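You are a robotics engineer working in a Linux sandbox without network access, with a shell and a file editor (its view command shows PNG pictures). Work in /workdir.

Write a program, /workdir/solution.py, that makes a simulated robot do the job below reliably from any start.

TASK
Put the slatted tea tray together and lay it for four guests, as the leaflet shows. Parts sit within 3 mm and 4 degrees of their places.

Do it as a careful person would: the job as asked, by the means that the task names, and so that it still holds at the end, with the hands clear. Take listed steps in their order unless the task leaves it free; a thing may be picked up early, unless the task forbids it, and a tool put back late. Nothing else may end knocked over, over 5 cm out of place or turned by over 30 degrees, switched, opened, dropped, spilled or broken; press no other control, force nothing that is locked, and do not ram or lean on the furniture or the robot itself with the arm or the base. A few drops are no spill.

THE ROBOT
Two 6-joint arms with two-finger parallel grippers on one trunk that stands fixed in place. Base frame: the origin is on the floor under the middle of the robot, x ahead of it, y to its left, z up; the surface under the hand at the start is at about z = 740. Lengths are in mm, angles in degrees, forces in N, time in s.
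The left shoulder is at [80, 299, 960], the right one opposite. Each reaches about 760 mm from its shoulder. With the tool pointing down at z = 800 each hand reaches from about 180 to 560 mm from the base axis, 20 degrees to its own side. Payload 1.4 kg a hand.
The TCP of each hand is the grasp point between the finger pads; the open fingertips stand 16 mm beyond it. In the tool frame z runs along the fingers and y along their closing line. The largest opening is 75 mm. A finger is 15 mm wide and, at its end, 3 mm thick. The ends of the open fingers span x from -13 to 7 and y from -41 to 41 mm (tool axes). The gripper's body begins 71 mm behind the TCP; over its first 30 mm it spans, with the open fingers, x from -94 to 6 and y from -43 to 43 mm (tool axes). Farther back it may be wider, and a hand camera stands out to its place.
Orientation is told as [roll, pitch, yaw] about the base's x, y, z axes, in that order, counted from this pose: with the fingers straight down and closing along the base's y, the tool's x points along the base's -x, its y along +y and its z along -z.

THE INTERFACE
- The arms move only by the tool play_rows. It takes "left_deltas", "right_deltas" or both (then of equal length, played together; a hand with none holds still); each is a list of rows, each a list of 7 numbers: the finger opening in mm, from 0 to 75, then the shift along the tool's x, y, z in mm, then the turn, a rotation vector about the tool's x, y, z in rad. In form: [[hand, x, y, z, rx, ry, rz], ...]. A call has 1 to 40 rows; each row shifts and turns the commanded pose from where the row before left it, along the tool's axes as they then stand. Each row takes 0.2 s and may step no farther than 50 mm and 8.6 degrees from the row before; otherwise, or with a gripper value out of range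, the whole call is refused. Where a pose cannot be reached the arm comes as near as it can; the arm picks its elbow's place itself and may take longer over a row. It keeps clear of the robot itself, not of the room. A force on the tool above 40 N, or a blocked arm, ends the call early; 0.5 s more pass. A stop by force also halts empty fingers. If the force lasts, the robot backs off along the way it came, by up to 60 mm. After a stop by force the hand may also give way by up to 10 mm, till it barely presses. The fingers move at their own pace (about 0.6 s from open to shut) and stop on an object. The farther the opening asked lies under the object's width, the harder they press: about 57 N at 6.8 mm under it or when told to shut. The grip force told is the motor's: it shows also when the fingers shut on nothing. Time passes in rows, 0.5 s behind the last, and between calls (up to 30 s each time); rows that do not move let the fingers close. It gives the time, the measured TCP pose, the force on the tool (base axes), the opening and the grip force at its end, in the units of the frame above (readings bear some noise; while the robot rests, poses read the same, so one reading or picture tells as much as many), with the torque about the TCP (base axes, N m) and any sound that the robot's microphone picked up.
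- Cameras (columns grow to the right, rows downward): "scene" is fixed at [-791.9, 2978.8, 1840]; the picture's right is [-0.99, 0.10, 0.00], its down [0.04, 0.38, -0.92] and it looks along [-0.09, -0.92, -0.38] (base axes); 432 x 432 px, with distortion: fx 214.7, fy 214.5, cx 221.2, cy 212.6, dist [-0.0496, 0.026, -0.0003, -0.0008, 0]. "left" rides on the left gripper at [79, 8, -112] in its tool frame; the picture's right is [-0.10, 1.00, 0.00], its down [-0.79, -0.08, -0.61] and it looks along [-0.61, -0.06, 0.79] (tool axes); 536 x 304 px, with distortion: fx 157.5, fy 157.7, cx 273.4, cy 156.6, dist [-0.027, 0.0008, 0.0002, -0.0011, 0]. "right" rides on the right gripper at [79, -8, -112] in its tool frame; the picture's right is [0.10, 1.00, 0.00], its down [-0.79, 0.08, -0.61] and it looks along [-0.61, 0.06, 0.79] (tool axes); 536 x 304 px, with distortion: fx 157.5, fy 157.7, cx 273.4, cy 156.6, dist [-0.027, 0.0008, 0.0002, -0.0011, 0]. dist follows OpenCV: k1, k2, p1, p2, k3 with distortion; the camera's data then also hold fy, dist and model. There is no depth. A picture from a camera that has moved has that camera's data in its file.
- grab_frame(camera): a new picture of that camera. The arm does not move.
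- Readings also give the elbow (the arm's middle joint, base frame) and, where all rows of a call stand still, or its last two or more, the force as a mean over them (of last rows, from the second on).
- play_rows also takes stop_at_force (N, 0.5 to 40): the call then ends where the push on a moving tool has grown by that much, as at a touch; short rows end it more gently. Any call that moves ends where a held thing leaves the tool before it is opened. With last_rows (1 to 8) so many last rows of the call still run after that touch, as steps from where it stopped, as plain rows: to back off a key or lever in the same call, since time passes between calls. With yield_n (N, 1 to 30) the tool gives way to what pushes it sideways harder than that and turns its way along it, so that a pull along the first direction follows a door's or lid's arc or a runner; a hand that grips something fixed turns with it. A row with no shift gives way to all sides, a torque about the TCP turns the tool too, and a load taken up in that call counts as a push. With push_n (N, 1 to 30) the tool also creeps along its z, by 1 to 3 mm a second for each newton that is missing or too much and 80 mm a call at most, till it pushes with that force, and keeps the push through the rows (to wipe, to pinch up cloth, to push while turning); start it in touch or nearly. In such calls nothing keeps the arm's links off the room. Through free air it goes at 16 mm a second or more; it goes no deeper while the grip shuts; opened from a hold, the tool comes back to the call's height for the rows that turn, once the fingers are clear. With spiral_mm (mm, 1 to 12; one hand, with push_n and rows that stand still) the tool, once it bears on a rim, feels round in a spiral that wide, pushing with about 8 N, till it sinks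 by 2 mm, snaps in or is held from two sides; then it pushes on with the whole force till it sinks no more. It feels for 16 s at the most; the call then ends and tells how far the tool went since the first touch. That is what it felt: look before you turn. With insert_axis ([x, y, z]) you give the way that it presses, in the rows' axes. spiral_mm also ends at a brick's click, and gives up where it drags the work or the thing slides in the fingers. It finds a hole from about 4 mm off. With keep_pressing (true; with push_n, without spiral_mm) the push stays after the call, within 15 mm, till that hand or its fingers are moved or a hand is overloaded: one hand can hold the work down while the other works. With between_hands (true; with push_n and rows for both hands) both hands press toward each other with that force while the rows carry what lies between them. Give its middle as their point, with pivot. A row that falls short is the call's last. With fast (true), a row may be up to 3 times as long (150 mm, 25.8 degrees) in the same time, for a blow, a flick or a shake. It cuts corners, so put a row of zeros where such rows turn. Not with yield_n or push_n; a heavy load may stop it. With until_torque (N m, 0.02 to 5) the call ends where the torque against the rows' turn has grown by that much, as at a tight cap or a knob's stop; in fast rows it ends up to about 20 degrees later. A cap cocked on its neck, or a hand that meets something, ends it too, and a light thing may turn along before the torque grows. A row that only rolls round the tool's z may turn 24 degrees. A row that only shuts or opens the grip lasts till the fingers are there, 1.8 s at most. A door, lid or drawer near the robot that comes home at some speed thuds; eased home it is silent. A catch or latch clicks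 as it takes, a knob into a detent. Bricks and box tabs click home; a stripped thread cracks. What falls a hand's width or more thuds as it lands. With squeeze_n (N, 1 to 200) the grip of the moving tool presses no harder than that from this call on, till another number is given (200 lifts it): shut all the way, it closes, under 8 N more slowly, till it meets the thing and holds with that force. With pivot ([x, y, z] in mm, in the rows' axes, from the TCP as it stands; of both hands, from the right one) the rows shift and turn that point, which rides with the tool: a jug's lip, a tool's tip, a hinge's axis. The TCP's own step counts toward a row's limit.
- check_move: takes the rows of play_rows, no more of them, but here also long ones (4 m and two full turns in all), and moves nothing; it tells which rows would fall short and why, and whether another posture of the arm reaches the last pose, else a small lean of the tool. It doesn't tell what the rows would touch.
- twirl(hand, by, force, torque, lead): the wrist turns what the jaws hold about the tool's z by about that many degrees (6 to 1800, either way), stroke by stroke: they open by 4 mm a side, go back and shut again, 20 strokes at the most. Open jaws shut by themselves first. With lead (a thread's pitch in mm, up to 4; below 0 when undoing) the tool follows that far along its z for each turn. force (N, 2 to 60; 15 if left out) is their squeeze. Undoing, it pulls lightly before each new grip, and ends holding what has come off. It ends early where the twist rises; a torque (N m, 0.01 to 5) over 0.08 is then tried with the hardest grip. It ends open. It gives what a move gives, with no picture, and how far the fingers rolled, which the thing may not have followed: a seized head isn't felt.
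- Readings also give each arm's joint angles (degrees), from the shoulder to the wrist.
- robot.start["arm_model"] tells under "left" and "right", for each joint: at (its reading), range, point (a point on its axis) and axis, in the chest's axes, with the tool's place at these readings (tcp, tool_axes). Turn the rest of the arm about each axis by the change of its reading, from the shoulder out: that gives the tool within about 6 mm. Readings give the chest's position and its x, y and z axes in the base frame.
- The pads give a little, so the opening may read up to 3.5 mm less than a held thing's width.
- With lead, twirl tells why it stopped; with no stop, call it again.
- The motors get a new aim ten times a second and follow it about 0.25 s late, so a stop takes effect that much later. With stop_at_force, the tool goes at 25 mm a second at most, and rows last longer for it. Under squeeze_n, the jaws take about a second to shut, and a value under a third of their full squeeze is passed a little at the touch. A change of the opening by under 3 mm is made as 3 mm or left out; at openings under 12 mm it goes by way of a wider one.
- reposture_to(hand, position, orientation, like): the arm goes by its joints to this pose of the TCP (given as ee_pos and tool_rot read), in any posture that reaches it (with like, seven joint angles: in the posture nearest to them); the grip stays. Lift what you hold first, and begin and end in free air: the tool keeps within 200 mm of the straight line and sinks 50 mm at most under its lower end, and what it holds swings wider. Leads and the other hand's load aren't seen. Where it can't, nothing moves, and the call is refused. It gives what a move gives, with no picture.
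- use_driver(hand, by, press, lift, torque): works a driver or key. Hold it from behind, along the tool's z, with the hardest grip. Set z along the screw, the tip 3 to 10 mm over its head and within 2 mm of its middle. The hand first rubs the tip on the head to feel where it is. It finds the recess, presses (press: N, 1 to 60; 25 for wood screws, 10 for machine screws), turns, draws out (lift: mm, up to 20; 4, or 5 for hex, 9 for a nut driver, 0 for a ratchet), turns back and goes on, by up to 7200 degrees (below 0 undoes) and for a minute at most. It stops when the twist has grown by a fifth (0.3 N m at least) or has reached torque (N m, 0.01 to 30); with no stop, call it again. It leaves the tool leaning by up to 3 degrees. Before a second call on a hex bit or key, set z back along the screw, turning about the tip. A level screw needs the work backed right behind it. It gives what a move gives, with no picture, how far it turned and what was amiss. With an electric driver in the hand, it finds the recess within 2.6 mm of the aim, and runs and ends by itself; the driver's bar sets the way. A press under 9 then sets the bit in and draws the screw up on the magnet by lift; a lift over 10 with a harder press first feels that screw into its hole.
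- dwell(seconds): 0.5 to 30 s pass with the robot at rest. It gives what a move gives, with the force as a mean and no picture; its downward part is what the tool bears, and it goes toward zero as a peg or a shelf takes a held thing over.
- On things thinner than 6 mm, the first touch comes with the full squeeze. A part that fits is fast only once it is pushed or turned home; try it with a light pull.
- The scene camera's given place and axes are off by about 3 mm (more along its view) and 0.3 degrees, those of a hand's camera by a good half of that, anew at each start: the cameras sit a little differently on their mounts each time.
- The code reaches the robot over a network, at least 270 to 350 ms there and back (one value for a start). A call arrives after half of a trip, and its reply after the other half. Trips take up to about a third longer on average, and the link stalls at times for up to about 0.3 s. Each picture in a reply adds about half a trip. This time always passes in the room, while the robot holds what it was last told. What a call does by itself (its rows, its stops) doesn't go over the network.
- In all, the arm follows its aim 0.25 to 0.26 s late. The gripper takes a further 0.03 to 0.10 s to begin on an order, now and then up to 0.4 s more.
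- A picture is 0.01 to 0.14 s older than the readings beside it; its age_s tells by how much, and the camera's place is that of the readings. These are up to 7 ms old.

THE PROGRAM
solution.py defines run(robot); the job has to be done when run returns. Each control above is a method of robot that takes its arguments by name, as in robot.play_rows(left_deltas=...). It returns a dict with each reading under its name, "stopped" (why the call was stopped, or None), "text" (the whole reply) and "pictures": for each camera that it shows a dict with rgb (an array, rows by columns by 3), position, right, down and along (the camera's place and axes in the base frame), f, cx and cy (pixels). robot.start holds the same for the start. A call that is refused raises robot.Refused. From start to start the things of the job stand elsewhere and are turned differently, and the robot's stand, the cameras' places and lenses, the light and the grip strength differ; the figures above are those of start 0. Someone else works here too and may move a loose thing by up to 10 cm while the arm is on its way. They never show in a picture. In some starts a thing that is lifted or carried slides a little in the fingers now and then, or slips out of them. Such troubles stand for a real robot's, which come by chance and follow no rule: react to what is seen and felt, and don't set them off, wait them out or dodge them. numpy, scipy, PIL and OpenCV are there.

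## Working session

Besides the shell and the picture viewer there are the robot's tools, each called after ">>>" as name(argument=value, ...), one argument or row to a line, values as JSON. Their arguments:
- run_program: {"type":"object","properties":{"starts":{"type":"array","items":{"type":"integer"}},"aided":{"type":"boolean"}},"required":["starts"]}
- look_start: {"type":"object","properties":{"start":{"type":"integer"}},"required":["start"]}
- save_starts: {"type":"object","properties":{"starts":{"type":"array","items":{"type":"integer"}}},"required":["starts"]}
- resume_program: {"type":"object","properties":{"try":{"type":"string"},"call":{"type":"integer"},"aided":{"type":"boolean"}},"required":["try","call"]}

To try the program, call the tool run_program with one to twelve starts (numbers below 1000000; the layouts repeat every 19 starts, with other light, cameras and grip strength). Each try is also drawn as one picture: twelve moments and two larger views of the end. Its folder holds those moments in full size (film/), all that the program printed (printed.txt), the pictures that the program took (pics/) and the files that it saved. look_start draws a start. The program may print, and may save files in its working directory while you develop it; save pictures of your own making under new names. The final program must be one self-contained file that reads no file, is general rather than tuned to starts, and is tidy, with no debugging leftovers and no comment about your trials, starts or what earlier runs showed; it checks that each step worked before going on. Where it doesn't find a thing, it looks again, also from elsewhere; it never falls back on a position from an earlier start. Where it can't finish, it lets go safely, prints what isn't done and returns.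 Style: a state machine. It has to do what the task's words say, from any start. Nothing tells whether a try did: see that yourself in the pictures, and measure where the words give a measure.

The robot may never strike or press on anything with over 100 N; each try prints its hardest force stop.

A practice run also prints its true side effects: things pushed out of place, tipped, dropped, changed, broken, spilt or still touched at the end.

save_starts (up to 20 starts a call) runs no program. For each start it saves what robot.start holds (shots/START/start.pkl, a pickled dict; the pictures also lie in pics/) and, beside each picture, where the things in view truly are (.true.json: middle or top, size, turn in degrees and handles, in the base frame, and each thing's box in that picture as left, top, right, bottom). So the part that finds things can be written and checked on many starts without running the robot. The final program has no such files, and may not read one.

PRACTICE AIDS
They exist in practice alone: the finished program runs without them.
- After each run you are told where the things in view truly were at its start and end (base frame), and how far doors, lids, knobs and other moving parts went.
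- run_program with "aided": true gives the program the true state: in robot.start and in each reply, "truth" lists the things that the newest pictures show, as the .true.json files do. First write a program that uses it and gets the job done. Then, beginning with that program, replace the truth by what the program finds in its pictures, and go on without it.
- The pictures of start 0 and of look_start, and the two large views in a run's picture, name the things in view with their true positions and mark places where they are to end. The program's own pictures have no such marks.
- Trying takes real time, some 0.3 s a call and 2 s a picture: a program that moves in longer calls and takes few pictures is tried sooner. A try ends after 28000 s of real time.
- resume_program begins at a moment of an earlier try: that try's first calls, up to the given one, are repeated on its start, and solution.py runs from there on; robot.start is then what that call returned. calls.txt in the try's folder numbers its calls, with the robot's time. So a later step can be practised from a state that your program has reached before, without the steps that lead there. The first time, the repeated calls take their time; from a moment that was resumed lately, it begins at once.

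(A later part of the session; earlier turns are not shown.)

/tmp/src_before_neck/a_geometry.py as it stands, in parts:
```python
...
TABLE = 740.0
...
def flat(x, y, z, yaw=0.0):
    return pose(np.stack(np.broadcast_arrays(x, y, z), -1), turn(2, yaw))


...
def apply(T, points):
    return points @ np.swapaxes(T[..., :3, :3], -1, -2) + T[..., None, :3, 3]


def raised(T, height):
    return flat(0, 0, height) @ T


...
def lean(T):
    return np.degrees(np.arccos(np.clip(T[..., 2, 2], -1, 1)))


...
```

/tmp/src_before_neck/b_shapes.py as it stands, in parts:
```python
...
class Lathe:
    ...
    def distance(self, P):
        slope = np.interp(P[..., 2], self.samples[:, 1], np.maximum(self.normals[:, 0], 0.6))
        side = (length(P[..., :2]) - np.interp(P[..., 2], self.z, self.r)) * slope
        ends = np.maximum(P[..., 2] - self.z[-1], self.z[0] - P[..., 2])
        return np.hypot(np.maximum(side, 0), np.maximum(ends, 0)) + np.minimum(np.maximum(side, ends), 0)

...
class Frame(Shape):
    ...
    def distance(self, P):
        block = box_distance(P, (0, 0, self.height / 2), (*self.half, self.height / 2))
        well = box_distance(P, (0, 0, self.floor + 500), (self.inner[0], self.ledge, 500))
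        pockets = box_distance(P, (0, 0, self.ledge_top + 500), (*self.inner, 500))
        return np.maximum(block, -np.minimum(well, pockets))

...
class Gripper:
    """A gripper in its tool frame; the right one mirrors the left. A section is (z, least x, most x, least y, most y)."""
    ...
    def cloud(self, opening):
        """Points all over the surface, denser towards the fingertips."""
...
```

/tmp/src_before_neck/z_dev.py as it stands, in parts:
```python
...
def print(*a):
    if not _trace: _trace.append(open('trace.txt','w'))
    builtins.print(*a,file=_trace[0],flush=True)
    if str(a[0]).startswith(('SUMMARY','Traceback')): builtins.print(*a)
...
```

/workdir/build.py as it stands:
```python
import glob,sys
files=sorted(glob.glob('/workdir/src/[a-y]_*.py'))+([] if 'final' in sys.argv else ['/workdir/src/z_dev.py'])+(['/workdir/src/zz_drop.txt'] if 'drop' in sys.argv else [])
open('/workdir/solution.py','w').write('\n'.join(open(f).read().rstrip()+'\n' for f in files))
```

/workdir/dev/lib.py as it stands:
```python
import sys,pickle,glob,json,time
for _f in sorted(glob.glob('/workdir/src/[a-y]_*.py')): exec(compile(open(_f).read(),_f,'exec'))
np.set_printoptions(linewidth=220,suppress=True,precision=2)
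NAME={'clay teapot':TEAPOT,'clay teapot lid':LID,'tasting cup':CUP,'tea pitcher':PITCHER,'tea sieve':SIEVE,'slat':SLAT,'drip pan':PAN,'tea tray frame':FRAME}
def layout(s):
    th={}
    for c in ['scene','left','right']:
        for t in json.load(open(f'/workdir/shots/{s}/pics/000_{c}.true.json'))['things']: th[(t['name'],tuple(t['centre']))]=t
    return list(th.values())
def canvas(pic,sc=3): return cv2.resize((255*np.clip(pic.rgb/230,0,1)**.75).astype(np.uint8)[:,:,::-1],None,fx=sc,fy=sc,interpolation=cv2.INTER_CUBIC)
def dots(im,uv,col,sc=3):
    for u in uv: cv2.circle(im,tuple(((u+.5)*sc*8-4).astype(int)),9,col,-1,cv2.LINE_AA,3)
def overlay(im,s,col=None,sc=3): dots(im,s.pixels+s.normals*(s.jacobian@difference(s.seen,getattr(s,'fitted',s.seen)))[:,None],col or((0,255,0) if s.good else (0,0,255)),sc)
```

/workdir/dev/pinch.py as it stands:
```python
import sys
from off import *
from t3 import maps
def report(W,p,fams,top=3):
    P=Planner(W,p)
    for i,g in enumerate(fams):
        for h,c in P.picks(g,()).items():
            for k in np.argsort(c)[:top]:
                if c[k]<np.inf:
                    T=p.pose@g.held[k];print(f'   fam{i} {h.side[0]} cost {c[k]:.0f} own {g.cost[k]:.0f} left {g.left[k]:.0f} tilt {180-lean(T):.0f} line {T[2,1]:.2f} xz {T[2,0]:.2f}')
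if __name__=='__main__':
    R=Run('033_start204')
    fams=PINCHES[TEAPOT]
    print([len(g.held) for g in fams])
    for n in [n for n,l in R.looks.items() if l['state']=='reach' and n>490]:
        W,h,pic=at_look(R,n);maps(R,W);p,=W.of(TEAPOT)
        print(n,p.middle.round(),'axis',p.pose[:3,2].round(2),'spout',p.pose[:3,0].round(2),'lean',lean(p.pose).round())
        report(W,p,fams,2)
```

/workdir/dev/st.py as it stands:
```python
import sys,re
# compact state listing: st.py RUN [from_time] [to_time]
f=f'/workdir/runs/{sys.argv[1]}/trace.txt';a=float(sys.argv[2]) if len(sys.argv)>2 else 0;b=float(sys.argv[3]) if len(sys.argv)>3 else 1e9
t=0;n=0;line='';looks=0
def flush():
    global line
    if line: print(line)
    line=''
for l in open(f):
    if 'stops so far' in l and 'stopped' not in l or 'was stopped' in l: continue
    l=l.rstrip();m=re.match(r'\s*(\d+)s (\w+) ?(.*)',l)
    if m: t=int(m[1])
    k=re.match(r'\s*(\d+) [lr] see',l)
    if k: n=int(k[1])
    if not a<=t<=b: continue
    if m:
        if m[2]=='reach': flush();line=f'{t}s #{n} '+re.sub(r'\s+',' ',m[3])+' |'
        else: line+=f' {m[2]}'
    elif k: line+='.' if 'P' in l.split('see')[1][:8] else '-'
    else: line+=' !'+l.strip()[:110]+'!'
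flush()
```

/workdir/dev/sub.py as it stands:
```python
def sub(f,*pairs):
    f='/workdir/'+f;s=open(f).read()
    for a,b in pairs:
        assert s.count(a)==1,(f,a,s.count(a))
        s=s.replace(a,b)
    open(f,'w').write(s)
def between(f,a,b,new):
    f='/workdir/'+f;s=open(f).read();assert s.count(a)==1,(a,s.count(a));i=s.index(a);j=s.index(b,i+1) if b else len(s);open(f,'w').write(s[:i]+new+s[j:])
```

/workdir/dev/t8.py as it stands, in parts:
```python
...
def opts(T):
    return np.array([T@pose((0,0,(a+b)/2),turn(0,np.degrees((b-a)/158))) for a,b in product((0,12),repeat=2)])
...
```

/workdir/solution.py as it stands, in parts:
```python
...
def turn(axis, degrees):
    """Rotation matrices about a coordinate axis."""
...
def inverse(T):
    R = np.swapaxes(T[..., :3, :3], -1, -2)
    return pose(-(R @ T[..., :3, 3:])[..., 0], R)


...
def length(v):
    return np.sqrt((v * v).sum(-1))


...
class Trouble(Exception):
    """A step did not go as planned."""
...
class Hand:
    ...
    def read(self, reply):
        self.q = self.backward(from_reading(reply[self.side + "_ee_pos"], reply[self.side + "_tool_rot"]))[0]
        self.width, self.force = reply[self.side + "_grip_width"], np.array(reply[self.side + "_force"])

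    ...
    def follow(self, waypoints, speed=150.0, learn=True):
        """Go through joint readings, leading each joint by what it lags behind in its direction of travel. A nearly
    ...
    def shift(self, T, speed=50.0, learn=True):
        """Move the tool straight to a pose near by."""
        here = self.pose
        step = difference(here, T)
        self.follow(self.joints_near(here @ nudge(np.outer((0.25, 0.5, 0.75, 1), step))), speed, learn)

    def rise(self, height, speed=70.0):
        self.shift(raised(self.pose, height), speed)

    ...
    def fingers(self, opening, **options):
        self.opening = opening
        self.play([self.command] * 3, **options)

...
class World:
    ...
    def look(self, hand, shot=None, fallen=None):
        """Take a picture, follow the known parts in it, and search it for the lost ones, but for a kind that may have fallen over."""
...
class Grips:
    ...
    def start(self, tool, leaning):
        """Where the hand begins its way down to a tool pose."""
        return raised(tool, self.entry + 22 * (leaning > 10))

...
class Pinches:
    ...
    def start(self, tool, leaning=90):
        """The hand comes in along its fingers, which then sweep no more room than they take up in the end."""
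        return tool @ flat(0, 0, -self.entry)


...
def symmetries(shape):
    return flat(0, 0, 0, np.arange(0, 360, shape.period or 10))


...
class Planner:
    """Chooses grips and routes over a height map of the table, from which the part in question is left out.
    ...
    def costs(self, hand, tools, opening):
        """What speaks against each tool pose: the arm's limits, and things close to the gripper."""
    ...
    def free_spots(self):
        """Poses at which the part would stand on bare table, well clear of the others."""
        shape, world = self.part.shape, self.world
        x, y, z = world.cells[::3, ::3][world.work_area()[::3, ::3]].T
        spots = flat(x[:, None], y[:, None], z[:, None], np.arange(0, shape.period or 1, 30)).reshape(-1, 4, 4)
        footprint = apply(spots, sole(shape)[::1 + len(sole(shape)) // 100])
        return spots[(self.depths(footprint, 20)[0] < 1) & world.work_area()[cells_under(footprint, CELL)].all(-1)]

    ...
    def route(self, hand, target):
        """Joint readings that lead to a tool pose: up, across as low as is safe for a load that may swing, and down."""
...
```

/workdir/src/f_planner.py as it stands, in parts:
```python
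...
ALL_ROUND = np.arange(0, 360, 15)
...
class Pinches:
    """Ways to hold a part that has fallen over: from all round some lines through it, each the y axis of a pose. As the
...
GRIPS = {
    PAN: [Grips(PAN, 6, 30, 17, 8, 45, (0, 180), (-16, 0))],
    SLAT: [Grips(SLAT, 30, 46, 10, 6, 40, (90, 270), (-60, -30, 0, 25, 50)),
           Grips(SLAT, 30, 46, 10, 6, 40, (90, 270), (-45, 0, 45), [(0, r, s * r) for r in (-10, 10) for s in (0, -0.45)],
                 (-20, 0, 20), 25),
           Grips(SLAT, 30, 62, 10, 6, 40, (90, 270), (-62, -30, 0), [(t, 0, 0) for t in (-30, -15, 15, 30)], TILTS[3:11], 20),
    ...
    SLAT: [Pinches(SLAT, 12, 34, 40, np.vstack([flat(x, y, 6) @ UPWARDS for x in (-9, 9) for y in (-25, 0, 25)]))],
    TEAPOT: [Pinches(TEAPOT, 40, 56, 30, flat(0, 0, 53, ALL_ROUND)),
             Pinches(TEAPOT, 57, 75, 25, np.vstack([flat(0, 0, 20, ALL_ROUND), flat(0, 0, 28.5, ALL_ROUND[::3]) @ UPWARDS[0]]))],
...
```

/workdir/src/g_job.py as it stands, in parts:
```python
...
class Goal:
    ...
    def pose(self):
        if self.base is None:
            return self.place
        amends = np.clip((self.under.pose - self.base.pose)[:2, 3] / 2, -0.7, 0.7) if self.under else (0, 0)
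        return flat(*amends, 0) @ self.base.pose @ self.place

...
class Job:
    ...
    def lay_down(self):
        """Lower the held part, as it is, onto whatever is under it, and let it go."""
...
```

```bash
cd /workdir/dev && cat > pinch2.py <<'E'
from lib import *
# natural resting attitudes of the teapot: hull facets that hold the middle
from scipy.spatial import ConvexHull
S=TEAPOT
def att(axis_z,x_z):
    yz=np.sqrt(1-axis_z**2-x_z**2);up=np.array([x_z,yz,axis_z]);R=Rotation.align_vectors([[0,0,1]],[up])[0].as_matrix()
    T=pose(R=R);return raised(T,TABLE-apply(T,S.surface)[:,2].min())
for z,w,o in((53,41,56),(54,41,56),(55,42,56),(56,42,56),(57,42,56)):
  g=Pinches(TEAPOT,w,o,30,flat(0,0,z,ALL_ROUND));cloud=Gripper(1).cloud(o);out=[]
  for az,xz in((-.11,-.42),(-.36,-.29),(.3,-.45),(-.11,.5),(.3,.55),(-.35,.3)):
    T=att(az,xz)@g.held;P=apply(T,cloud)[...,2]-TABLE
    ok=(P[:,cloud[:,2]>-12].min(1)>0)&(P[:,cloud[:,2]<=-12].min(1)>4)
    c=np.where(ok,g.cost+80*np.abs(T[:,2,1])+.2*(180-lean(T)),np.inf);k=c.argmin()
    gap=S.distance(apply(g.held[k],cloud[cloud[:,2]>-80])).min()
    out.append(f'c{c[k]:.0f} l{g.left[k]:.0f} t{180-lean(T[k]):.0f} y{T[k,2,1]:.2f} g{gap:.1f} n{(c<125).sum()}')
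  print(z,' | '.join(out))
E
python3 pinch2.py 2>&1 | grep -v Warn; grep -h "T\[.* \(7[0-9]\|9[0-9]\|1[01][0-9]\)$" ../runs/025_start5/trace.txt | tail -3
```

```text
53 c74 l10 t34 y0.09 g3.8 n7 | cinf l73 t63 y0.89 g3.9 n0 | c57 l1 t19 y0.03 g4.1 n74 | c63 l1 t60 y-0.00 g2.9 n22 | c62 l1 t19 y0.09 g4.1 n91 | c87 l19 t39 y0.06 g2.8 n4
54 c74 l10 t34 y0.09 g4.6 n9 | c200 l46 t29 y0.42 g1.9 n0 | c57 l1 t19 y0.03 g4.4 n78 | c63 l1 t60 y-0.00 g3.5 n23 | c62 l1 t19 y0.09 g4.4 n94 | c87 l19 t39 y0.06 g3.1 n4
55 c74 l10 t34 y0.09 g5.2 n11 | cinf l82 t63 y0.89 g3.5 n0 | c57 l1 t19 y0.03 g4.7 n91 | c63 l1 t60 y-0.00 g4.1 n24 | c62 l1 t19 y0.09 g4.7 n101 | c90 l19 t57 y-0.06 g4.6 n3
56 c74 l10 t34 y0.09 g5.6 n15 | c160 l28 t32 y0.19 g2.3 n0 | c57 l1 t19 y0.03 g5.1 n98 | c63 l1 t60 y-0.00 g4.9 n24 | c62 l1 t19 y0.09 g5.1 n104 | c90 l19 t57 y-0.06 g5.3 n2
57 c74 l10 t34 y0.09 g5.9 n18 | c89 l19 t57 y0.05 g2.3 n1 | c57 l1 t19 y0.03 g5.5 n106 | c63 l1 t60 y-0.00 g5.4 n25 | c62 l1 t19 y0.09 g5.5 n106 | c90 l19 t57 y-0.06 g5.7 n2
    620 r see  0  -- ['teapot']  M[419.4 550.7 768.7] L0 T[417.0, 533.0, 768.0] 20.0 94
    622 r see  0  -- ['teapot']  M[419.4 550.7 768.7] L0 T[417.0, 533.0, 768.0] 20.0 94
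    624 r see  0  -- ['teapot']  M[419.4 550.7 768.7] L0 T[417.0, 533.0, 768.0] 20.0 94
```

```bash
cd /workdir && cat > /tmp/e.py <<'E'
import sys;sys.path.insert(0,'/workdir/dev')
from sub import *
sub('src/f_planner.py',
('Pinches(TEAPOT, 40, 56, 30, flat(0, 0, 53, ALL_ROUND))','Pinches(TEAPOT, 42, 56, 30, np.vstack([flat(0, 0, z, ALL_ROUND) for z in (56, 59)]))'))
E
python3 /tmp/e.py && python3 build.py && cd dev && python3 pinch.py
```

```text
[1732, 1650]
495 [352. 572. 770.] axis [ 0.62 -0.78 -0.11] spout [-0.74 -0.53 -0.42] lean 96.0
   fam0 l cost 172 own 152 left 37 tilt 8 line -0.08 xz 0.11
   fam0 l cost 176 own 143 left 28 tilt 16 line -0.08 xz 0.26
530 [361. 572. 770.] axis [ 0.9  -0.42 -0.13] spout [-0.43 -0.8  -0.42] lean 97.0
   fam0 l cost 186 own 152 left 37 tilt 12 line 0.17 xz 0.13
   fam0 l cost 187 own 147 left 37 tilt 9 line -0.09 xz 0.13
   fam1 l cost 225 own 210 left 100 tilt 38 line 0.09 xz 0.61
   fam1 l cost 230 own 215 left 100 tilt 38 line 0.09 xz 0.61
565 [387. 547. 769.] axis [ 0.72 -0.59 -0.37] spout [-0.69 -0.67 -0.29] lean 111.0
   fam1 l cost 234 own 210 left 100 tilt 26 line 0.20 xz 0.38
   fam1 l cost 239 own 215 left 100 tilt 26 line 0.20 xz 0.38
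603 [370. 581. 768.] axis [ 0.64 -0.68 -0.35] spout [-0.77 -0.57 -0.29] lean 111.0
   fam1 l cost 270 own 206 left 91 tilt 44 line -0.69 xz 0.08
638 [405. 584. 770.] axis [ 0.71 -0.69 -0.11] spout [-0.67 -0.62 -0.42] lean 96.0
   fam0 l cost 183 own 152 left 37 tilt 12 line 0.17 xz 0.11
   fam0 l cost 188 own 147 left 37 tilt 8 line -0.09 xz 0.11
   fam1 l cost 258 own 215 left 100 tilt 39 line 0.09 xz 0.62
   fam1 l cost 260 own 210 left 100 tilt 39 line 0.09 xz 0.62
679 [423. 578. 769.] axis [ 0.75 -0.65 -0.11] spout [-0.63 -0.65 -0.42] lean 97.0
   fam1 l cost 239 own 215 left 100 tilt 39 line 0.09 xz 0.62
   fam1 l cost 241 own 210 left 100 tilt 39 line 0.09 xz 0.62
711 [368. 676. 770.] axis [-0.5   0.85 -0.12] spout [ 0.86  0.51 -0.01] lean 97.0
   fam0 l cost 123 own 74 left 19 tilt 39 line -0.49 xz 0.38
   fam0 l cost 124 own 74 left 19 tilt 39 line -0.49 xz 0.38
   fam1 l cost 214 own 200 left 90 tilt 19 line -0.12 xz -0.30
   fam1 l cost 214 own 200 left 90 tilt 19 line -0.12 xz -0.30
749 [416. 683. 770.] axis [ 0.28  0.96 -0.11] spout [ 0.84 -0.29 -0.45] lean 96.0
   fam0 l cost 239 own 170 left 55 tilt 49 line -0.74 xz -0.10
   fam0 l cost 239 own 170 left 55 tilt 49 line -0.74 xz -0.10
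   fam1 l cost 207 own 156 left 46 tilt 33 line -0.55 xz -0.03
   fam1 l cost 212 own 161 left 46 tilt 33 line -0.55 xz -0.03
```

```bash
cd /workdir && cat > src/zz_top.txt <<'E'
def DEV(job,rec):
    rng=np.random.default_rng(int(abs(rec.start['left_ee_pos'][0]*1000+rec.start['right_ee_pos'][1]*77))+1)
    by={g.name:g for g in job.goals};job.goals=[by[n] for n in TOPPLE];todo=set(TOPPLE);rounds={}
    carry,reach=job.carry,job.reach
    def topple():
        g,hand,part=job.goal,job.hand,job.part
        if g.name not in todo: return carry()
        todo.discard(g.name);job.world.look(hand);P=Planner(job.world,part);held=inverse(part.local);spots=P.free_spots()
        if part.shape.period!=360: spots=(spots[:,None]@symmetries(part.shape)[::1 if part.shape.period else 3]).reshape(-1,4,4)
        spots=spots[length(spots[:,:2,3]-part.pose[:2,3])<200];opts=[]
        for a in (68,60,52,-52,-60,-68):
            A=pose(R=(held@pose(R=turn(1,a))@inverse(held))[:3,:3]);A=pose((0,0,10-apply(A,part.shape.extremes)[:,2].min()))@A
            T=spots@A@held;opts+=list(T[P.costs(hand,T,75)<25])
            if len(opts)>20: break
        if not opts: print('SUMMARY no topple',g.name);return carry()
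        T=opts[rng.integers(len(opts))];hand.follow(P.route(hand,raised(T,30)));hand.shift(T)
        print(f'   DROP {g.name} from {part.pose[:3,3]} lean {lean(part.pose):.0f}');rounds[g.name]=[]
        hand.fingers(75);hand.shift(hand.pose@flat(0,0,-35));hand.rise(50);hand.fingers(0);raise Trouble('practice drop')
    def reach2():
        g=job.goal
        if g.name not in todo:
            if lean(job.part.pose)<10 or len(rounds.get(g.name,[]))>=6:
                print('SUMMARY',g.name,'leans',rounds.get(g.name),'now',round(lean(job.part.pose)));g.done,g.part,g.is_met_by=True,job.part,lambda *a:True
                return job.choose
            rounds.setdefault(g.name,[]).append(round(lean(job.part.pose)))
        return reach()
    topple.__name__,reach2.__name__='carry','reach';job.carry,job.reach=topple,reach2;job.inspect=job.finish
TOPPLE=['teapot','cup 1','pitcher']
E
cat > build.py <<'E'
import glob,sys
files=sorted(glob.glob('/workdir/src/[a-y]_*.py'))+([] if 'final' in sys.argv else ['/workdir/src/z_dev.py'])+[f'/workdir/src/zz_{a}.txt' for a in sys.argv[1:] if a!='final']
open('/workdir/solution.py','w').write('\n'.join(open(f).read().rstrip()+'\n' for f in files))
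E
python3 build.py top && python3 -c "import solution"
```

```text
(no output)
```

>>> run_program(
  starts=[214,215,216,217,218,219],
  aided=true,
)

```text
start 214: the program ran to its end; ended at 702 s after 345 calls; force stops 0; side effects: none; picture: runs/034_start214/film.png
truly, at the start (base frame, mm): drip pan middle [382.0, 601.0, 752.0], turned 0.0 degrees; slat middle [260.0, 108.0, 746.0], turned 15.0 degrees; slat middle [344.0, 53.0, 746.0], turned 169.0 degrees; slat middle [408.0, 20.0, 746.0], turned -179.0 degrees; slat middle [471.0, 106.0, 746.0], turned -1.0 degrees; slat middle [525.0, 91.0, 746.0], turned 1.0 degrees; slat middle [615.0, 12.0, 746.0], turned -25.0 degrees; clay teapot middle [388.0, 793.0, 768.0], turned -15.0 degrees; clay teapot lid middle [285.0, 768.0, 754.0], turned -4.0 degrees; tea pitcher middle [486.0, -49.0, 773.0], turned 67.0 degrees; tea sieve middle [427.0, -156.0, 753.0], turned -174.0 degrees; tasting cup middle [596.0, 521.0, 756.0], turned 88.0 degrees; tasting cup middle [535.0, 404.0, 756.0], turned -154.0 degrees; tasting cup middle [537.0, 309.0, 756.0], turned -78.0 degrees; tasting cup middle [600.0, 232.0, 756.0], turned -113.0 degrees; tea tray frame middle [370.0, 350.0, 764.0], turned -90.0 degrees
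truly, at the end (base frame, mm): drip pan middle [382.0, 601.0, 752.0], turned 0.0 degrees; tea sieve middle [427.0, -156.0, 753.0], turned -174.0 degrees; tea tray frame middle [370.0, 350.0, 764.0], turned -90.0 degrees; jasmine middle [425.0, -690.0, 758.0], turned -65.0 degrees; oolong middle [355.0, -775.0, 758.0], turned -90.0 degrees
SUMMARY no topple teapot
SUMMARY troubles 0 states 28 [('cup 1', 0), ('pitcher', 0)] undone ['teapot', 'cup 1', 'pitcher']

start 215: the program ran to its end; ended at 319 s after 172 calls; force stops 0; side effects: none; picture: runs/034_start215/film.png
truly, at the start (base frame, mm): drip pan middle [395.0, 590.0, 752.0], turned 0.0 degrees; slat middle [277.0, 79.0, 746.0], turned -3.0 degrees; slat middle [341.0, 114.0, 746.0], turned 1.0 degrees; slat middle [401.0, 67.0, 746.0], turned -6.0 degrees; slat middle [476.0, 74.0, 746.0], turned 1.0 degrees; slat middle [525.0, 91.0, 746.0], turned 1.0 degrees; slat middle [646.0, 15.0, 746.0], turned -72.0 degrees; clay teapot middle [434.0, 774.0, 768.0], turned -100.0 degrees; clay teapot lid middle [254.0, 714.0, 754.0], turned -74.0 degrees; tea pitcher middle [471.0, -95.0, 773.0], turned -11.0 degrees; tea sieve middle [315.0, -127.0, 753.0], turned 99.0 degrees; tasting cup middle [573.0, 544.0, 756.0], turned 125.0 degrees; tasting cup middle [600.0, 293.0, 756.0], turned 84.0 degrees; tasting cup middle [521.0, 334.0, 756.0], turned 154.0 degrees; tasting cup middle [594.0, 206.0, 756.0], turned 125.0 degrees; tea tray frame middle [370.0, 350.0, 764.0], turned -90.0 degrees
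truly, at the end (base frame, mm): drip pan middle [395.0, 590.0, 752.0], turned 0.0 degrees; slat middle [646.0, 15.0, 746.0], turned -72.0 degrees; clay teapot middle [299.0, 762.0, 768.0], turned 130.0 degrees; clay teapot lid middle [254.0, 714.0, 754.0], turned -74.0 degrees; tea pitcher middle [417.0, -173.0, 773.0], turned -30.0 degrees; tasting cup middle [573.0, 544.0, 756.0], turned 125.0 degrees; tasting cup middle [600.0, 293.0, 756.0], turned 84.0 degrees; tasting cup middle [554.0, 413.0, 756.0], turned -170.0 degrees; tasting cup middle [594.0, 206.0, 756.0], turned 125.0 degrees; tea tray frame middle [370.0, 350.0, 764.0], turned -90.0 degrees; jasmine middle [425.0, -690.0, 758.0], turned -65.0 degrees; oolong middle [355.0, -775.0, 758.0], turned -90.0 degrees
SUMMARY teapot leans [] now 0
SUMMARY cup 1 leans None now 0
SUMMARY pitcher leans [94, 95] now 0
SUMMARY troubles 3 states 31 [('teapot', 0), ('cup 1', 0), ('pitcher', 0)] undone []

start 216: the program ran to its end; ended at 363 s after 171 calls; force stops 0; side effects: none; picture: runs/034_start216/film.png
truly, at the start (base frame, mm): drip pan middle [377.0, 614.0, 752.0], turned -16.0 degrees; slat middle [285.0, 77.0, 746.0], turned 1.0 degrees; slat middle [357.0, 78.0, 746.0], turned 0.0 degrees; slat middle [409.0, 61.0, 746.0], turned 4.0 degrees; slat middle [472.0, 103.0, 746.0], turned 3.0 degrees; slat middle [531.0, 122.0, 746.0], turned -1.0 degrees; slat middle [659.0, 32.0, 746.0], turned 67.0 degrees; clay teapot middle [458.0, 823.0, 768.0], turned 138.0 degrees; clay teapot lid middle [295.0, 817.0, 754.0], turned -4.0 degrees; tea pitcher middle [476.0, -135.0, 773.0], turned 58.0 degrees; tea sieve middle [323.0, -75.0, 753.0], turned 21.0 degrees; tasting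 cup middle [497.0, 470.0, 756.0], turned -91.0 degrees; tasting cup middle [562.0, 380.0, 756.0], turned 155.0 degrees; tasting cup middle [564.0, 551.0, 756.0], turned 150.0 degrees; tasting cup middle [566.0, 293.0, 756.0], turned 148.0 degrees; tea tray frame middle [370.0, 350.0, 764.0], turned -90.0 degrees
truly, at the end (base frame, mm): drip pan middle [377.0, 614.0, 752.0], turned -16.0 degrees; slat middle [285.0, 77.0, 746.0], turned 1.0 degrees; slat middle [357.0, 78.0, 746.0], turned 0.0 degrees; slat middle [409.0, 61.0, 746.0], turned 4.0 degrees; slat middle [472.0, 103.0, 746.0], turned 3.0 degrees; slat middle [531.0, 122.0, 746.0], turned -1.0 degrees; slat middle [659.0, 32.0, 746.0], turned 67.0 degrees; clay teapot middle [404.0, -109.0, 768.0], turned 29.0 degrees; tea pitcher middle [492.0, -36.0, 773.0], turned -163.0 degrees; tea sieve middle [323.0, -75.0, 753.0], turned 21.0 degrees; tea tray frame middle [370.0, 350.0, 764.0], turned -90.0 degrees; jasmine middle [425.0, -690.0, 758.0], turned -65.0 degrees; oolong middle [355.0, -775.0, 758.0], turned -90.0 degrees
SUMMARY no topple teapot
SUMMARY teapot leans None now 0
SUMMARY cup 1 leans [] now 0
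SUMMARY pitcher leans [95] now 0
SUMMARY troubles 2 states 31 [('teapot', 0), ('cup 1', 0), ('pitcher', 0)] undone []

start 217: the program ran to its end; ended at 325 s after 190 calls; force stops 0; side effects: none; picture: runs/034_start217/film.png
truly, at the start (base frame, mm): drip pan middle [329.0, 597.0, 752.0], turned 1.0 degrees; slat middle [231.0, 119.0, 746.0], turned 0.0 degrees; slat middle [283.0, 89.0, 746.0], turned 5.0 degrees; slat middle [364.0, 77.0, 746.0], turned 0.0 degrees; slat middle [427.0, 107.0, 746.0], turned -1.0 degrees; slat middle [475.0, 91.0, 746.0], turned 1.0 degrees; slat middle [547.0, 105.0, 746.0], turned 6.0 degrees; clay teapot middle [332.0, 766.0, 768.0], turned -119.0 degrees; clay teapot lid middle [237.0, 779.0, 754.0], turned -17.0 degrees; tea pitcher middle [670.0, 72.0, 773.0], turned -50.0 degrees; tea sieve middle [406.0, -79.0, 753.0], turned 113.0 degrees; tasting cup middle [545.0, 522.0, 756.0], turned 87.0 degrees; tasting cup middle [484.0, 413.0, 756.0], turned 126.0 degrees; tasting cup middle [529.0, 314.0, 756.0], turned 58.0 degrees; tasting cup middle [480.0, 236.0, 756.0], turned -92.0 degrees; tea tray frame middle [320.0, 350.0, 764.0], turned -90.0 degrees
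truly, at the end (base frame, mm): drip pan middle [329.0, 597.0, 752.0], turned 1.0 degrees; clay teapot middle [296.0, 719.0, 768.0], turned 67.0 degrees; tea pitcher middle [318.0, -67.0, 773.0], turned -116.0 degrees; tea sieve middle [406.0, -79.0, 753.0], turned 113.0 degrees; tea tray frame middle [320.0, 350.0, 764.0], turned -90.0 degrees; jasmine middle [375.0, -690.0, 758.0], turned -65.0 degrees; oolong middle [305.0, -775.0, 758.0], turned -90.0 degrees; tea brick middle [455.0, -785.0, 751.0], turned -15.0 degrees
SUMMARY teapot leans [73, 74] now 0
SUMMARY no topple cup 1
SUMMARY cup 1 leans None now 0
SUMMARY no topple pitcher
SUMMARY pitcher leans None now 0
SUMMARY troubles 1 states 38 [('teapot', 0), ('pitcher', 0)] undone []

start 218: the program ran to its end; ended at 304 s after 167 calls; force stops 0; side effects: none; picture: runs/034_start218/film.png
truly, at the start (base frame, mm): drip pan middle [416.0, 614.0, 752.0], turned -5.0 degrees; slat middle [332.0, 116.0, 746.0], turned -9.0 degrees; slat middle [394.0, 86.0, 746.0], turned 1.0 degrees; slat middle [449.0, 118.0, 746.0], turned -4.0 degrees; slat middle [512.0, 88.0, 746.0], turned 5.0 degrees; slat middle [571.0, 105.0, 746.0], turned -2.0 degrees; slat middle [654.0, 59.0, 746.0], turned -10.0 degrees; clay teapot middle [535.0, 779.0, 768.0], turned 47.0 degrees; clay teapot lid middle [369.0, 786.0, 754.0], turned 151.0 degrees; tea pitcher middle [382.0, -199.0, 773.0], turned -89.0 degrees; tea sieve middle [354.0, -56.0, 753.0], turned 117.0 degrees; tasting cup middle [618.0, 531.0, 756.0], turned 151.0 degrees; tasting cup middle [556.0, 438.0, 756.0], turned -106.0 degrees; tasting cup middle [665.0, 318.0, 756.0], turned -96.0 degrees; tasting cup middle [590.0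, 350.0, 756.0], turned -89.0 degrees; tea tray frame middle [420.0, 350.0, 764.0], turned -90.0 degrees
truly, at the end (base frame, mm): drip pan middle [416.0, 614.0, 752.0], turned -5.0 degrees; clay teapot middle [586.0, 261.0, 768.0], turned 61.0 degrees; clay teapot lid middle [369.0, 786.0, 754.0], turned 151.0 degrees; tea pitcher middle [404.0, -166.0, 773.0], turned -60.0 degrees; tasting cup middle [618.0, 531.0, 756.0], turned 151.0 degrees; tea tray frame middle [420.0, 350.0, 764.0], turned -90.0 degrees; jasmine middle [475.0, -690.0, 758.0], turned -65.0 degrees; oolong middle [405.0, -775.0, 758.0], turned -90.0 degrees
SUMMARY no topple teapot
SUMMARY teapot leans None now 0
SUMMARY cup 1 leans [] now 0
SUMMARY pitcher leans [94] now 0
SUMMARY troubles 2 states 32 [('teapot', 0), ('cup 1', 0), ('pitcher', 0)] undone []

start 219: the program ran to its end; ended at 421 s after 205 calls; force stops 0; side effects: none; picture: runs/034_start219/film.png
truly, at the start (base frame, mm): drip pan middle [309.0, 593.0, 752.0], turned 0.0 degrees; slat middle [209.0, 95.0, 746.0], turned 1.0 degrees; slat middle [301.0, 73.0, 746.0], turned -5.0 degrees; slat middle [365.0, 78.0, 746.0], turned -178.0 degrees; slat middle [415.0, 99.0, 746.0], turned 0.0 degrees; slat middle [485.0, 68.0, 746.0], turned -3.0 degrees; slat middle [635.0, 34.0, 746.0], turned 47.0 degrees; clay teapot middle [459.0, 770.0, 768.0], turned 161.0 degrees; clay teapot lid middle [258.0, 765.0, 754.0], turned 132.0 degrees; tea pitcher middle [271.0, -118.0, 773.0], turned 70.0 degrees; tea sieve middle [396.0, -80.0, 753.0], turned -72.0 degrees; tasting cup middle [539.0, 538.0, 756.0], turned -109.0 degrees; tasting cup middle [529.0, 421.0, 756.0], turned -55.0 degrees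; tasting cup middle [451.0, 331.0, 756.0], turned -94.0 degrees; tasting cup middle [528.0, 318.0, 756.0], turned 116.0 degrees; tea tray frame middle [320.0, 350.0, 764.0], turned -90.0 degrees
truly, at the end (base frame, mm): drip pan middle [309.0, 593.0, 752.0], turned 0.0 degrees; slat middle [209.0, 95.0, 746.0], turned 1.0 degrees; slat middle [301.0, 73.0, 746.0], turned -5.0 degrees; slat middle [365.0, 78.0, 746.0], turned -178.0 degrees; clay teapot middle [515.0, 621.0, 768.0], turned 85.0 degrees; tea pitcher middle [222.0, -136.0, 773.0], turned 90.0 degrees; tea sieve middle [396.0, -80.0, 753.0], turned -72.0 degrees; tea tray frame middle [320.0, 350.0, 764.0], turned -90.0 degrees; jasmine middle [375.0, -690.0, 758.0], turned -65.0 degrees; oolong middle [305.0, -775.0, 758.0], turned -90.0 degrees
SUMMARY teapot leans [] now 0
SUMMARY cup 1 leans [59] now 0
SUMMARY pitcher leans [96] now 0
SUMMARY troubles 3 states 38 [('teapot', 0), ('cup 1', 0), ('pitcher', 0)] undone []
```

```bash
cd /workdir && python3 dev/st.py 034_start214 | cut -c1-170 | tail -30; python3 dev/st.py 034_start217 60 260 | cut -c1-170; python3 - <<'E'
p='/workdir/src/zz_top.txt';s=open(p).read()
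s=s.replace("for a in (68,60,52,-52,-60,-68):","for a in (90,-90,80,-80,70,-70,60,-60):").replace("<25])","<70])").replace("<200]","<300]")
s=s.replace("        if not opts: print('SUMMARY no topple',g.name);return carry()\n","        for f in GRIPS[part.shape]: f.cost=f.cost0\n        if not opts: print('SUMMARY no topple',g.name);job.lay_down();return job.search\n")
s=s.replace("    carry,reach=job.carry,job.reach\n","    carry,reach=job.carry,job.reach\n    for sh in {g.shape for g in job.goals}:\n        for f in GRIPS[sh]: f.cost0=f.cost;f.cost=f.cost+60*(f.held[:,2,0]<0.25)\n")
s=s.replace("TOPPLE=['teapot','cup 1','pitcher']","TOPPLE=['teapot','cup 1']")
open(p,'w').write(s)
E
python3 build.py top
```

```text
 survey---------- search-----
55s #31 teapot left fam 0 at [363.2 799.1 740. ] lean 0 tilt 30 to ('teapot', array([389.9, 416.8])) |. grasp..... !SUMMARY no topple teapot! carry.. set_down....... chec
 recover search-----
111s #55 teapot left fam 8 at [328.6 697.5 762.8] lean 73 tilt 19 to None |.
128s #57 teapot left fam 8 at [327.1 698. 763.7] lean 74 tilt 21 to None |. grasp..... carry. put_aside carry.. set_aside.... check.. !SUMMARY teapot leans [73, 74] now 0
180s #94 cup 1 left fam 0 at [488.2 212.1 740. ] lean 0 tilt 0 to ('cup 1', array([295.4, 431.1])) |. grasp....... !SUMMARY no topple cup 1! carry.. set_down.......... ch
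```

```bash
cd /workdir && grep -vE "^ +[0-9]+ [lr] see" runs/034_start214/trace.txt | cut -c1-170 | tail -32;  awk '/^ *[0-9]+s/{t=$1+0} t>=60 && t<=140' runs/034_start214/trace.txt | cut -c1-200
```

```text
     0s survey 
    37s search 
    55s reach teapot left fam 0 at [363.2 799.1 740. ] lean 0 tilt 30 to ('teapot', array([389.9, 416.8]))
    60s grasp 
SUMMARY no topple teapot
    77s carry width 58.2
    84s set_down 
   107s check width 66.1
   121s search 
   211s search 
   290s search 
   374s search 
   448s search 
   534s search 
   617s search 
   697s search 
   697s give_up 
   697s finish 
Not done: teapot, cup 1, pitcher
SUMMARY troubles 0 states 28 [('cup 1', 0), ('pitcher', 0)] undone ['teapot', 'cup 1', 'pitcher']
    60s grasp 
     35 l see  3  P0.90   grasp [23.8  2.4 44.5 -0.6 -0.4  0.1] M[364.1 799.  768.5] L0 T[388.0, 793.0, 768.0] -15.0 0
     38 l see  3  P0.92   grasp [27.9  0.  47.5 -0.1 -0.  -0.2] M[364.2 798.9 768.5] L0 T[388.0, 793.0, 768.0] -15.0 0
     40 l see  3  P0.85   grasp [ 4.5 -1.   3.2  0.1  0.5 -0.1] M[364.2 798.7 768.5] L0 T[388.0, 793.0, 768.0] -15.0 0
     43 l see  4  P0.81   grasp [-0.  -0.3 -0.7 -0.1  0.3  0.2] M[364.5 798.6 768.5] L0 T[388.0, 793.0, 768.0] -15.0 0
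     46 l see  4  P0.79   inhand [ 2.9  0.2  2.6  0.8 -0.1  1. ] M[362.1 795.5 793.6] L1 T[385.0, 789.0, 793.0] -12.0 1
SUMMARY no topple teapot
    77s carry width 58.2
     47 l see  4  P0.79   inhand [ 3.   0.2  2.6  0.9 -0.2  1.2]
     49 l see  8F P0.81   est [-1.8  0.  28.5] yaw 0.6 lean 1.2 TRUE [-2.  -1.  28.5] yaw 2.0 tilt 2 inhand [3.1 0.3 2.8 1.  0.7 1.4]
    84s set_down 
     51 l see  8F P0.80   est [ 1.3 -1.5  5.2] yaw -0.2 lean 0.4 TRUE [ 1.  -2.   5.5] yaw 2.0 tilt 1 inhand [3.2 0.4 2.8 0.9 0.7 1.2]
     54 l see  8F P0.82   est [-0.7  2.9  9.6] yaw -0.1 lean 0.2 TRUE [-1.   2.   9.5] yaw 2.0 tilt 1 inhand [3.  0.5 2.9 0.9 0.6 1.4]
     57 l see  8F P0.81   est [-0.4 -0.1  7.8] yaw -0.1 lean 0.2 TRUE [-1.  -1.   8.5] yaw 2.0 tilt 1 inhand [3.  0.5 2.9 0.8 0.5 1.4]
     59 l see  8F P0.83   est [-1.6 -0.9 -4.4] yaw 0.2 lean 0.3 TRUE [-2.  -1.  -3.5] yaw 2.0 tilt 1 inhand [2.7 0.5 3.  0.9 0.4 1.6]
     61 l see  8F P0.85   est [-1.7 -0.6  8. ] yaw 0.1 lean 0.1 TRUE [-2.  -1.   8.5] yaw 2.0 tilt 1 inhand [2.8 0.5 3.  0.9 0.4 1.5]
     63 l see  8F P0.77   est [-0.5 -0.3  7.7] yaw 0.2 lean 0.2 TRUE [-1.  -1.   7.5] yaw 2.0 tilt 1 inhand [2.8 0.5 3.  0.8 0.4 1.5]
     65 l see  8F P0.84   est [ 0.1 -0.9 -4. ] yaw 0.1 lean 0.3 TRUE [ 0.  -1.  -3.5] yaw 2.0 tilt 1 inhand [2.5 0.6 3.1 0.8 0.4 1.7]
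   107s check width 66.1
     69 l see 10F --   est [ 0.1 -1.   0. ] yaw 0.2 lean 0.0 TRUE [  0.   -1.  -40.5] yaw 2.0 tilt 0 M[390.4 416.3 816.6] L0 T[404.0, 410.0, 776.0] -88.0 0
     71 l see  9F -- ['teapot']  est [ 0.1 -1.   0. ] yaw 0.2 lean 0.0 TRUE [  0.   -1.  -40.5] yaw 2.0 tilt 0 M[390.5 416.3 816.6] L0 T[404.0, 410.0, 776.0] -88.0 0
     73 l see  6F -- ['teapot']  est [ 0.2 -1.   0. ] yaw 0.2 lean 0.0 TRUE [  0.   -1.  -40.5] yaw 2.0 tilt 0 M[390.3 416.2 816.6] L0 T[404.0, 410.0, 776.0] -88.0 0
     75 l see 10F -- ['teapot']  est [ 0.2 -1.   0. ] yaw 0.2 lean 0.0 TRUE [  0.   -1.  -40.5] yaw 2.0 tilt 0 M[390.2 416.2 816.6] L0 T[404.0, 410.0, 776.0] -88.0 0
   121s search 
     77 l see 11F -- ['teapot']  est [ 0.3 -0.9  0. ] yaw 0.2 lean 0.0 TRUE [  0.   -1.  -40.5] yaw 2.0 tilt 0 M[390.3 416.1 816.6] L0 T[404.0, 410.0, 776.0] -88.0 0
     79 l see 11F -- ['teapot']  est [ 0.3 -0.9 -0. ] yaw 0.2 lean 0.0 TRUE [  0.   -1.  -40.5] yaw 2.0 tilt 0 M[390.3 416.  816.6] L0 T[404.0, 410.0, 776.0] -88.0 0
     81 l see  9F -- ['teapot']  est [ 0.3 -0.9  0. ] yaw 0.2 lean 0.0 TRUE [  0.   -1.  -40.5] yaw 2.0 tilt 0 M[390.2 415.9 816.6] L0 T[404.0, 410.0, 776.0] -88.0 0
     83 l see 10F -- ['teapot']  est [ 0.3 -0.9  0. ] yaw 0.2 lean 0.0 TRUE [  0.   -1.  -40.5] yaw 2.0 tilt 0 M[390.1 415.9 816.7] L0 T[404.0, 410.0, 776.0] -88.0 0
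     85 l see  7F -- ['teapot']  est [ 0.4 -0.9  0. ] yaw 0.2 lean 0.0 TRUE [  0.   -1.  -40.5] yaw 2.0 tilt 0 M[390.1 415.8 816.7] L0 T[404.0, 410.0, 776.0] -88.0 0
     87 l see 11F -- ['teapot'] 
     89 l see  9F -- ['teapot'] 
     91 l see  8F -- ['teapot'] 
     93 l see 10F -- ['teapot'] 
     95 l see 11F -- ['teapot'] 
     97 l see  8  -- ['teapot'] 
     99 l see 10F -- ['teapot'] 
    101 l see 10F -- ['teapot'] 
    103 l see  7F -- ['teapot'] 
    105 l see  3F -- ['teapot'] 
    107 l see  1  -- ['teapot'] 
    110 r see  9F -- ['teapot'] 
    112 r see  9F -- ['teapot'] 
    114 r see  7  -- ['teapot'] 
```

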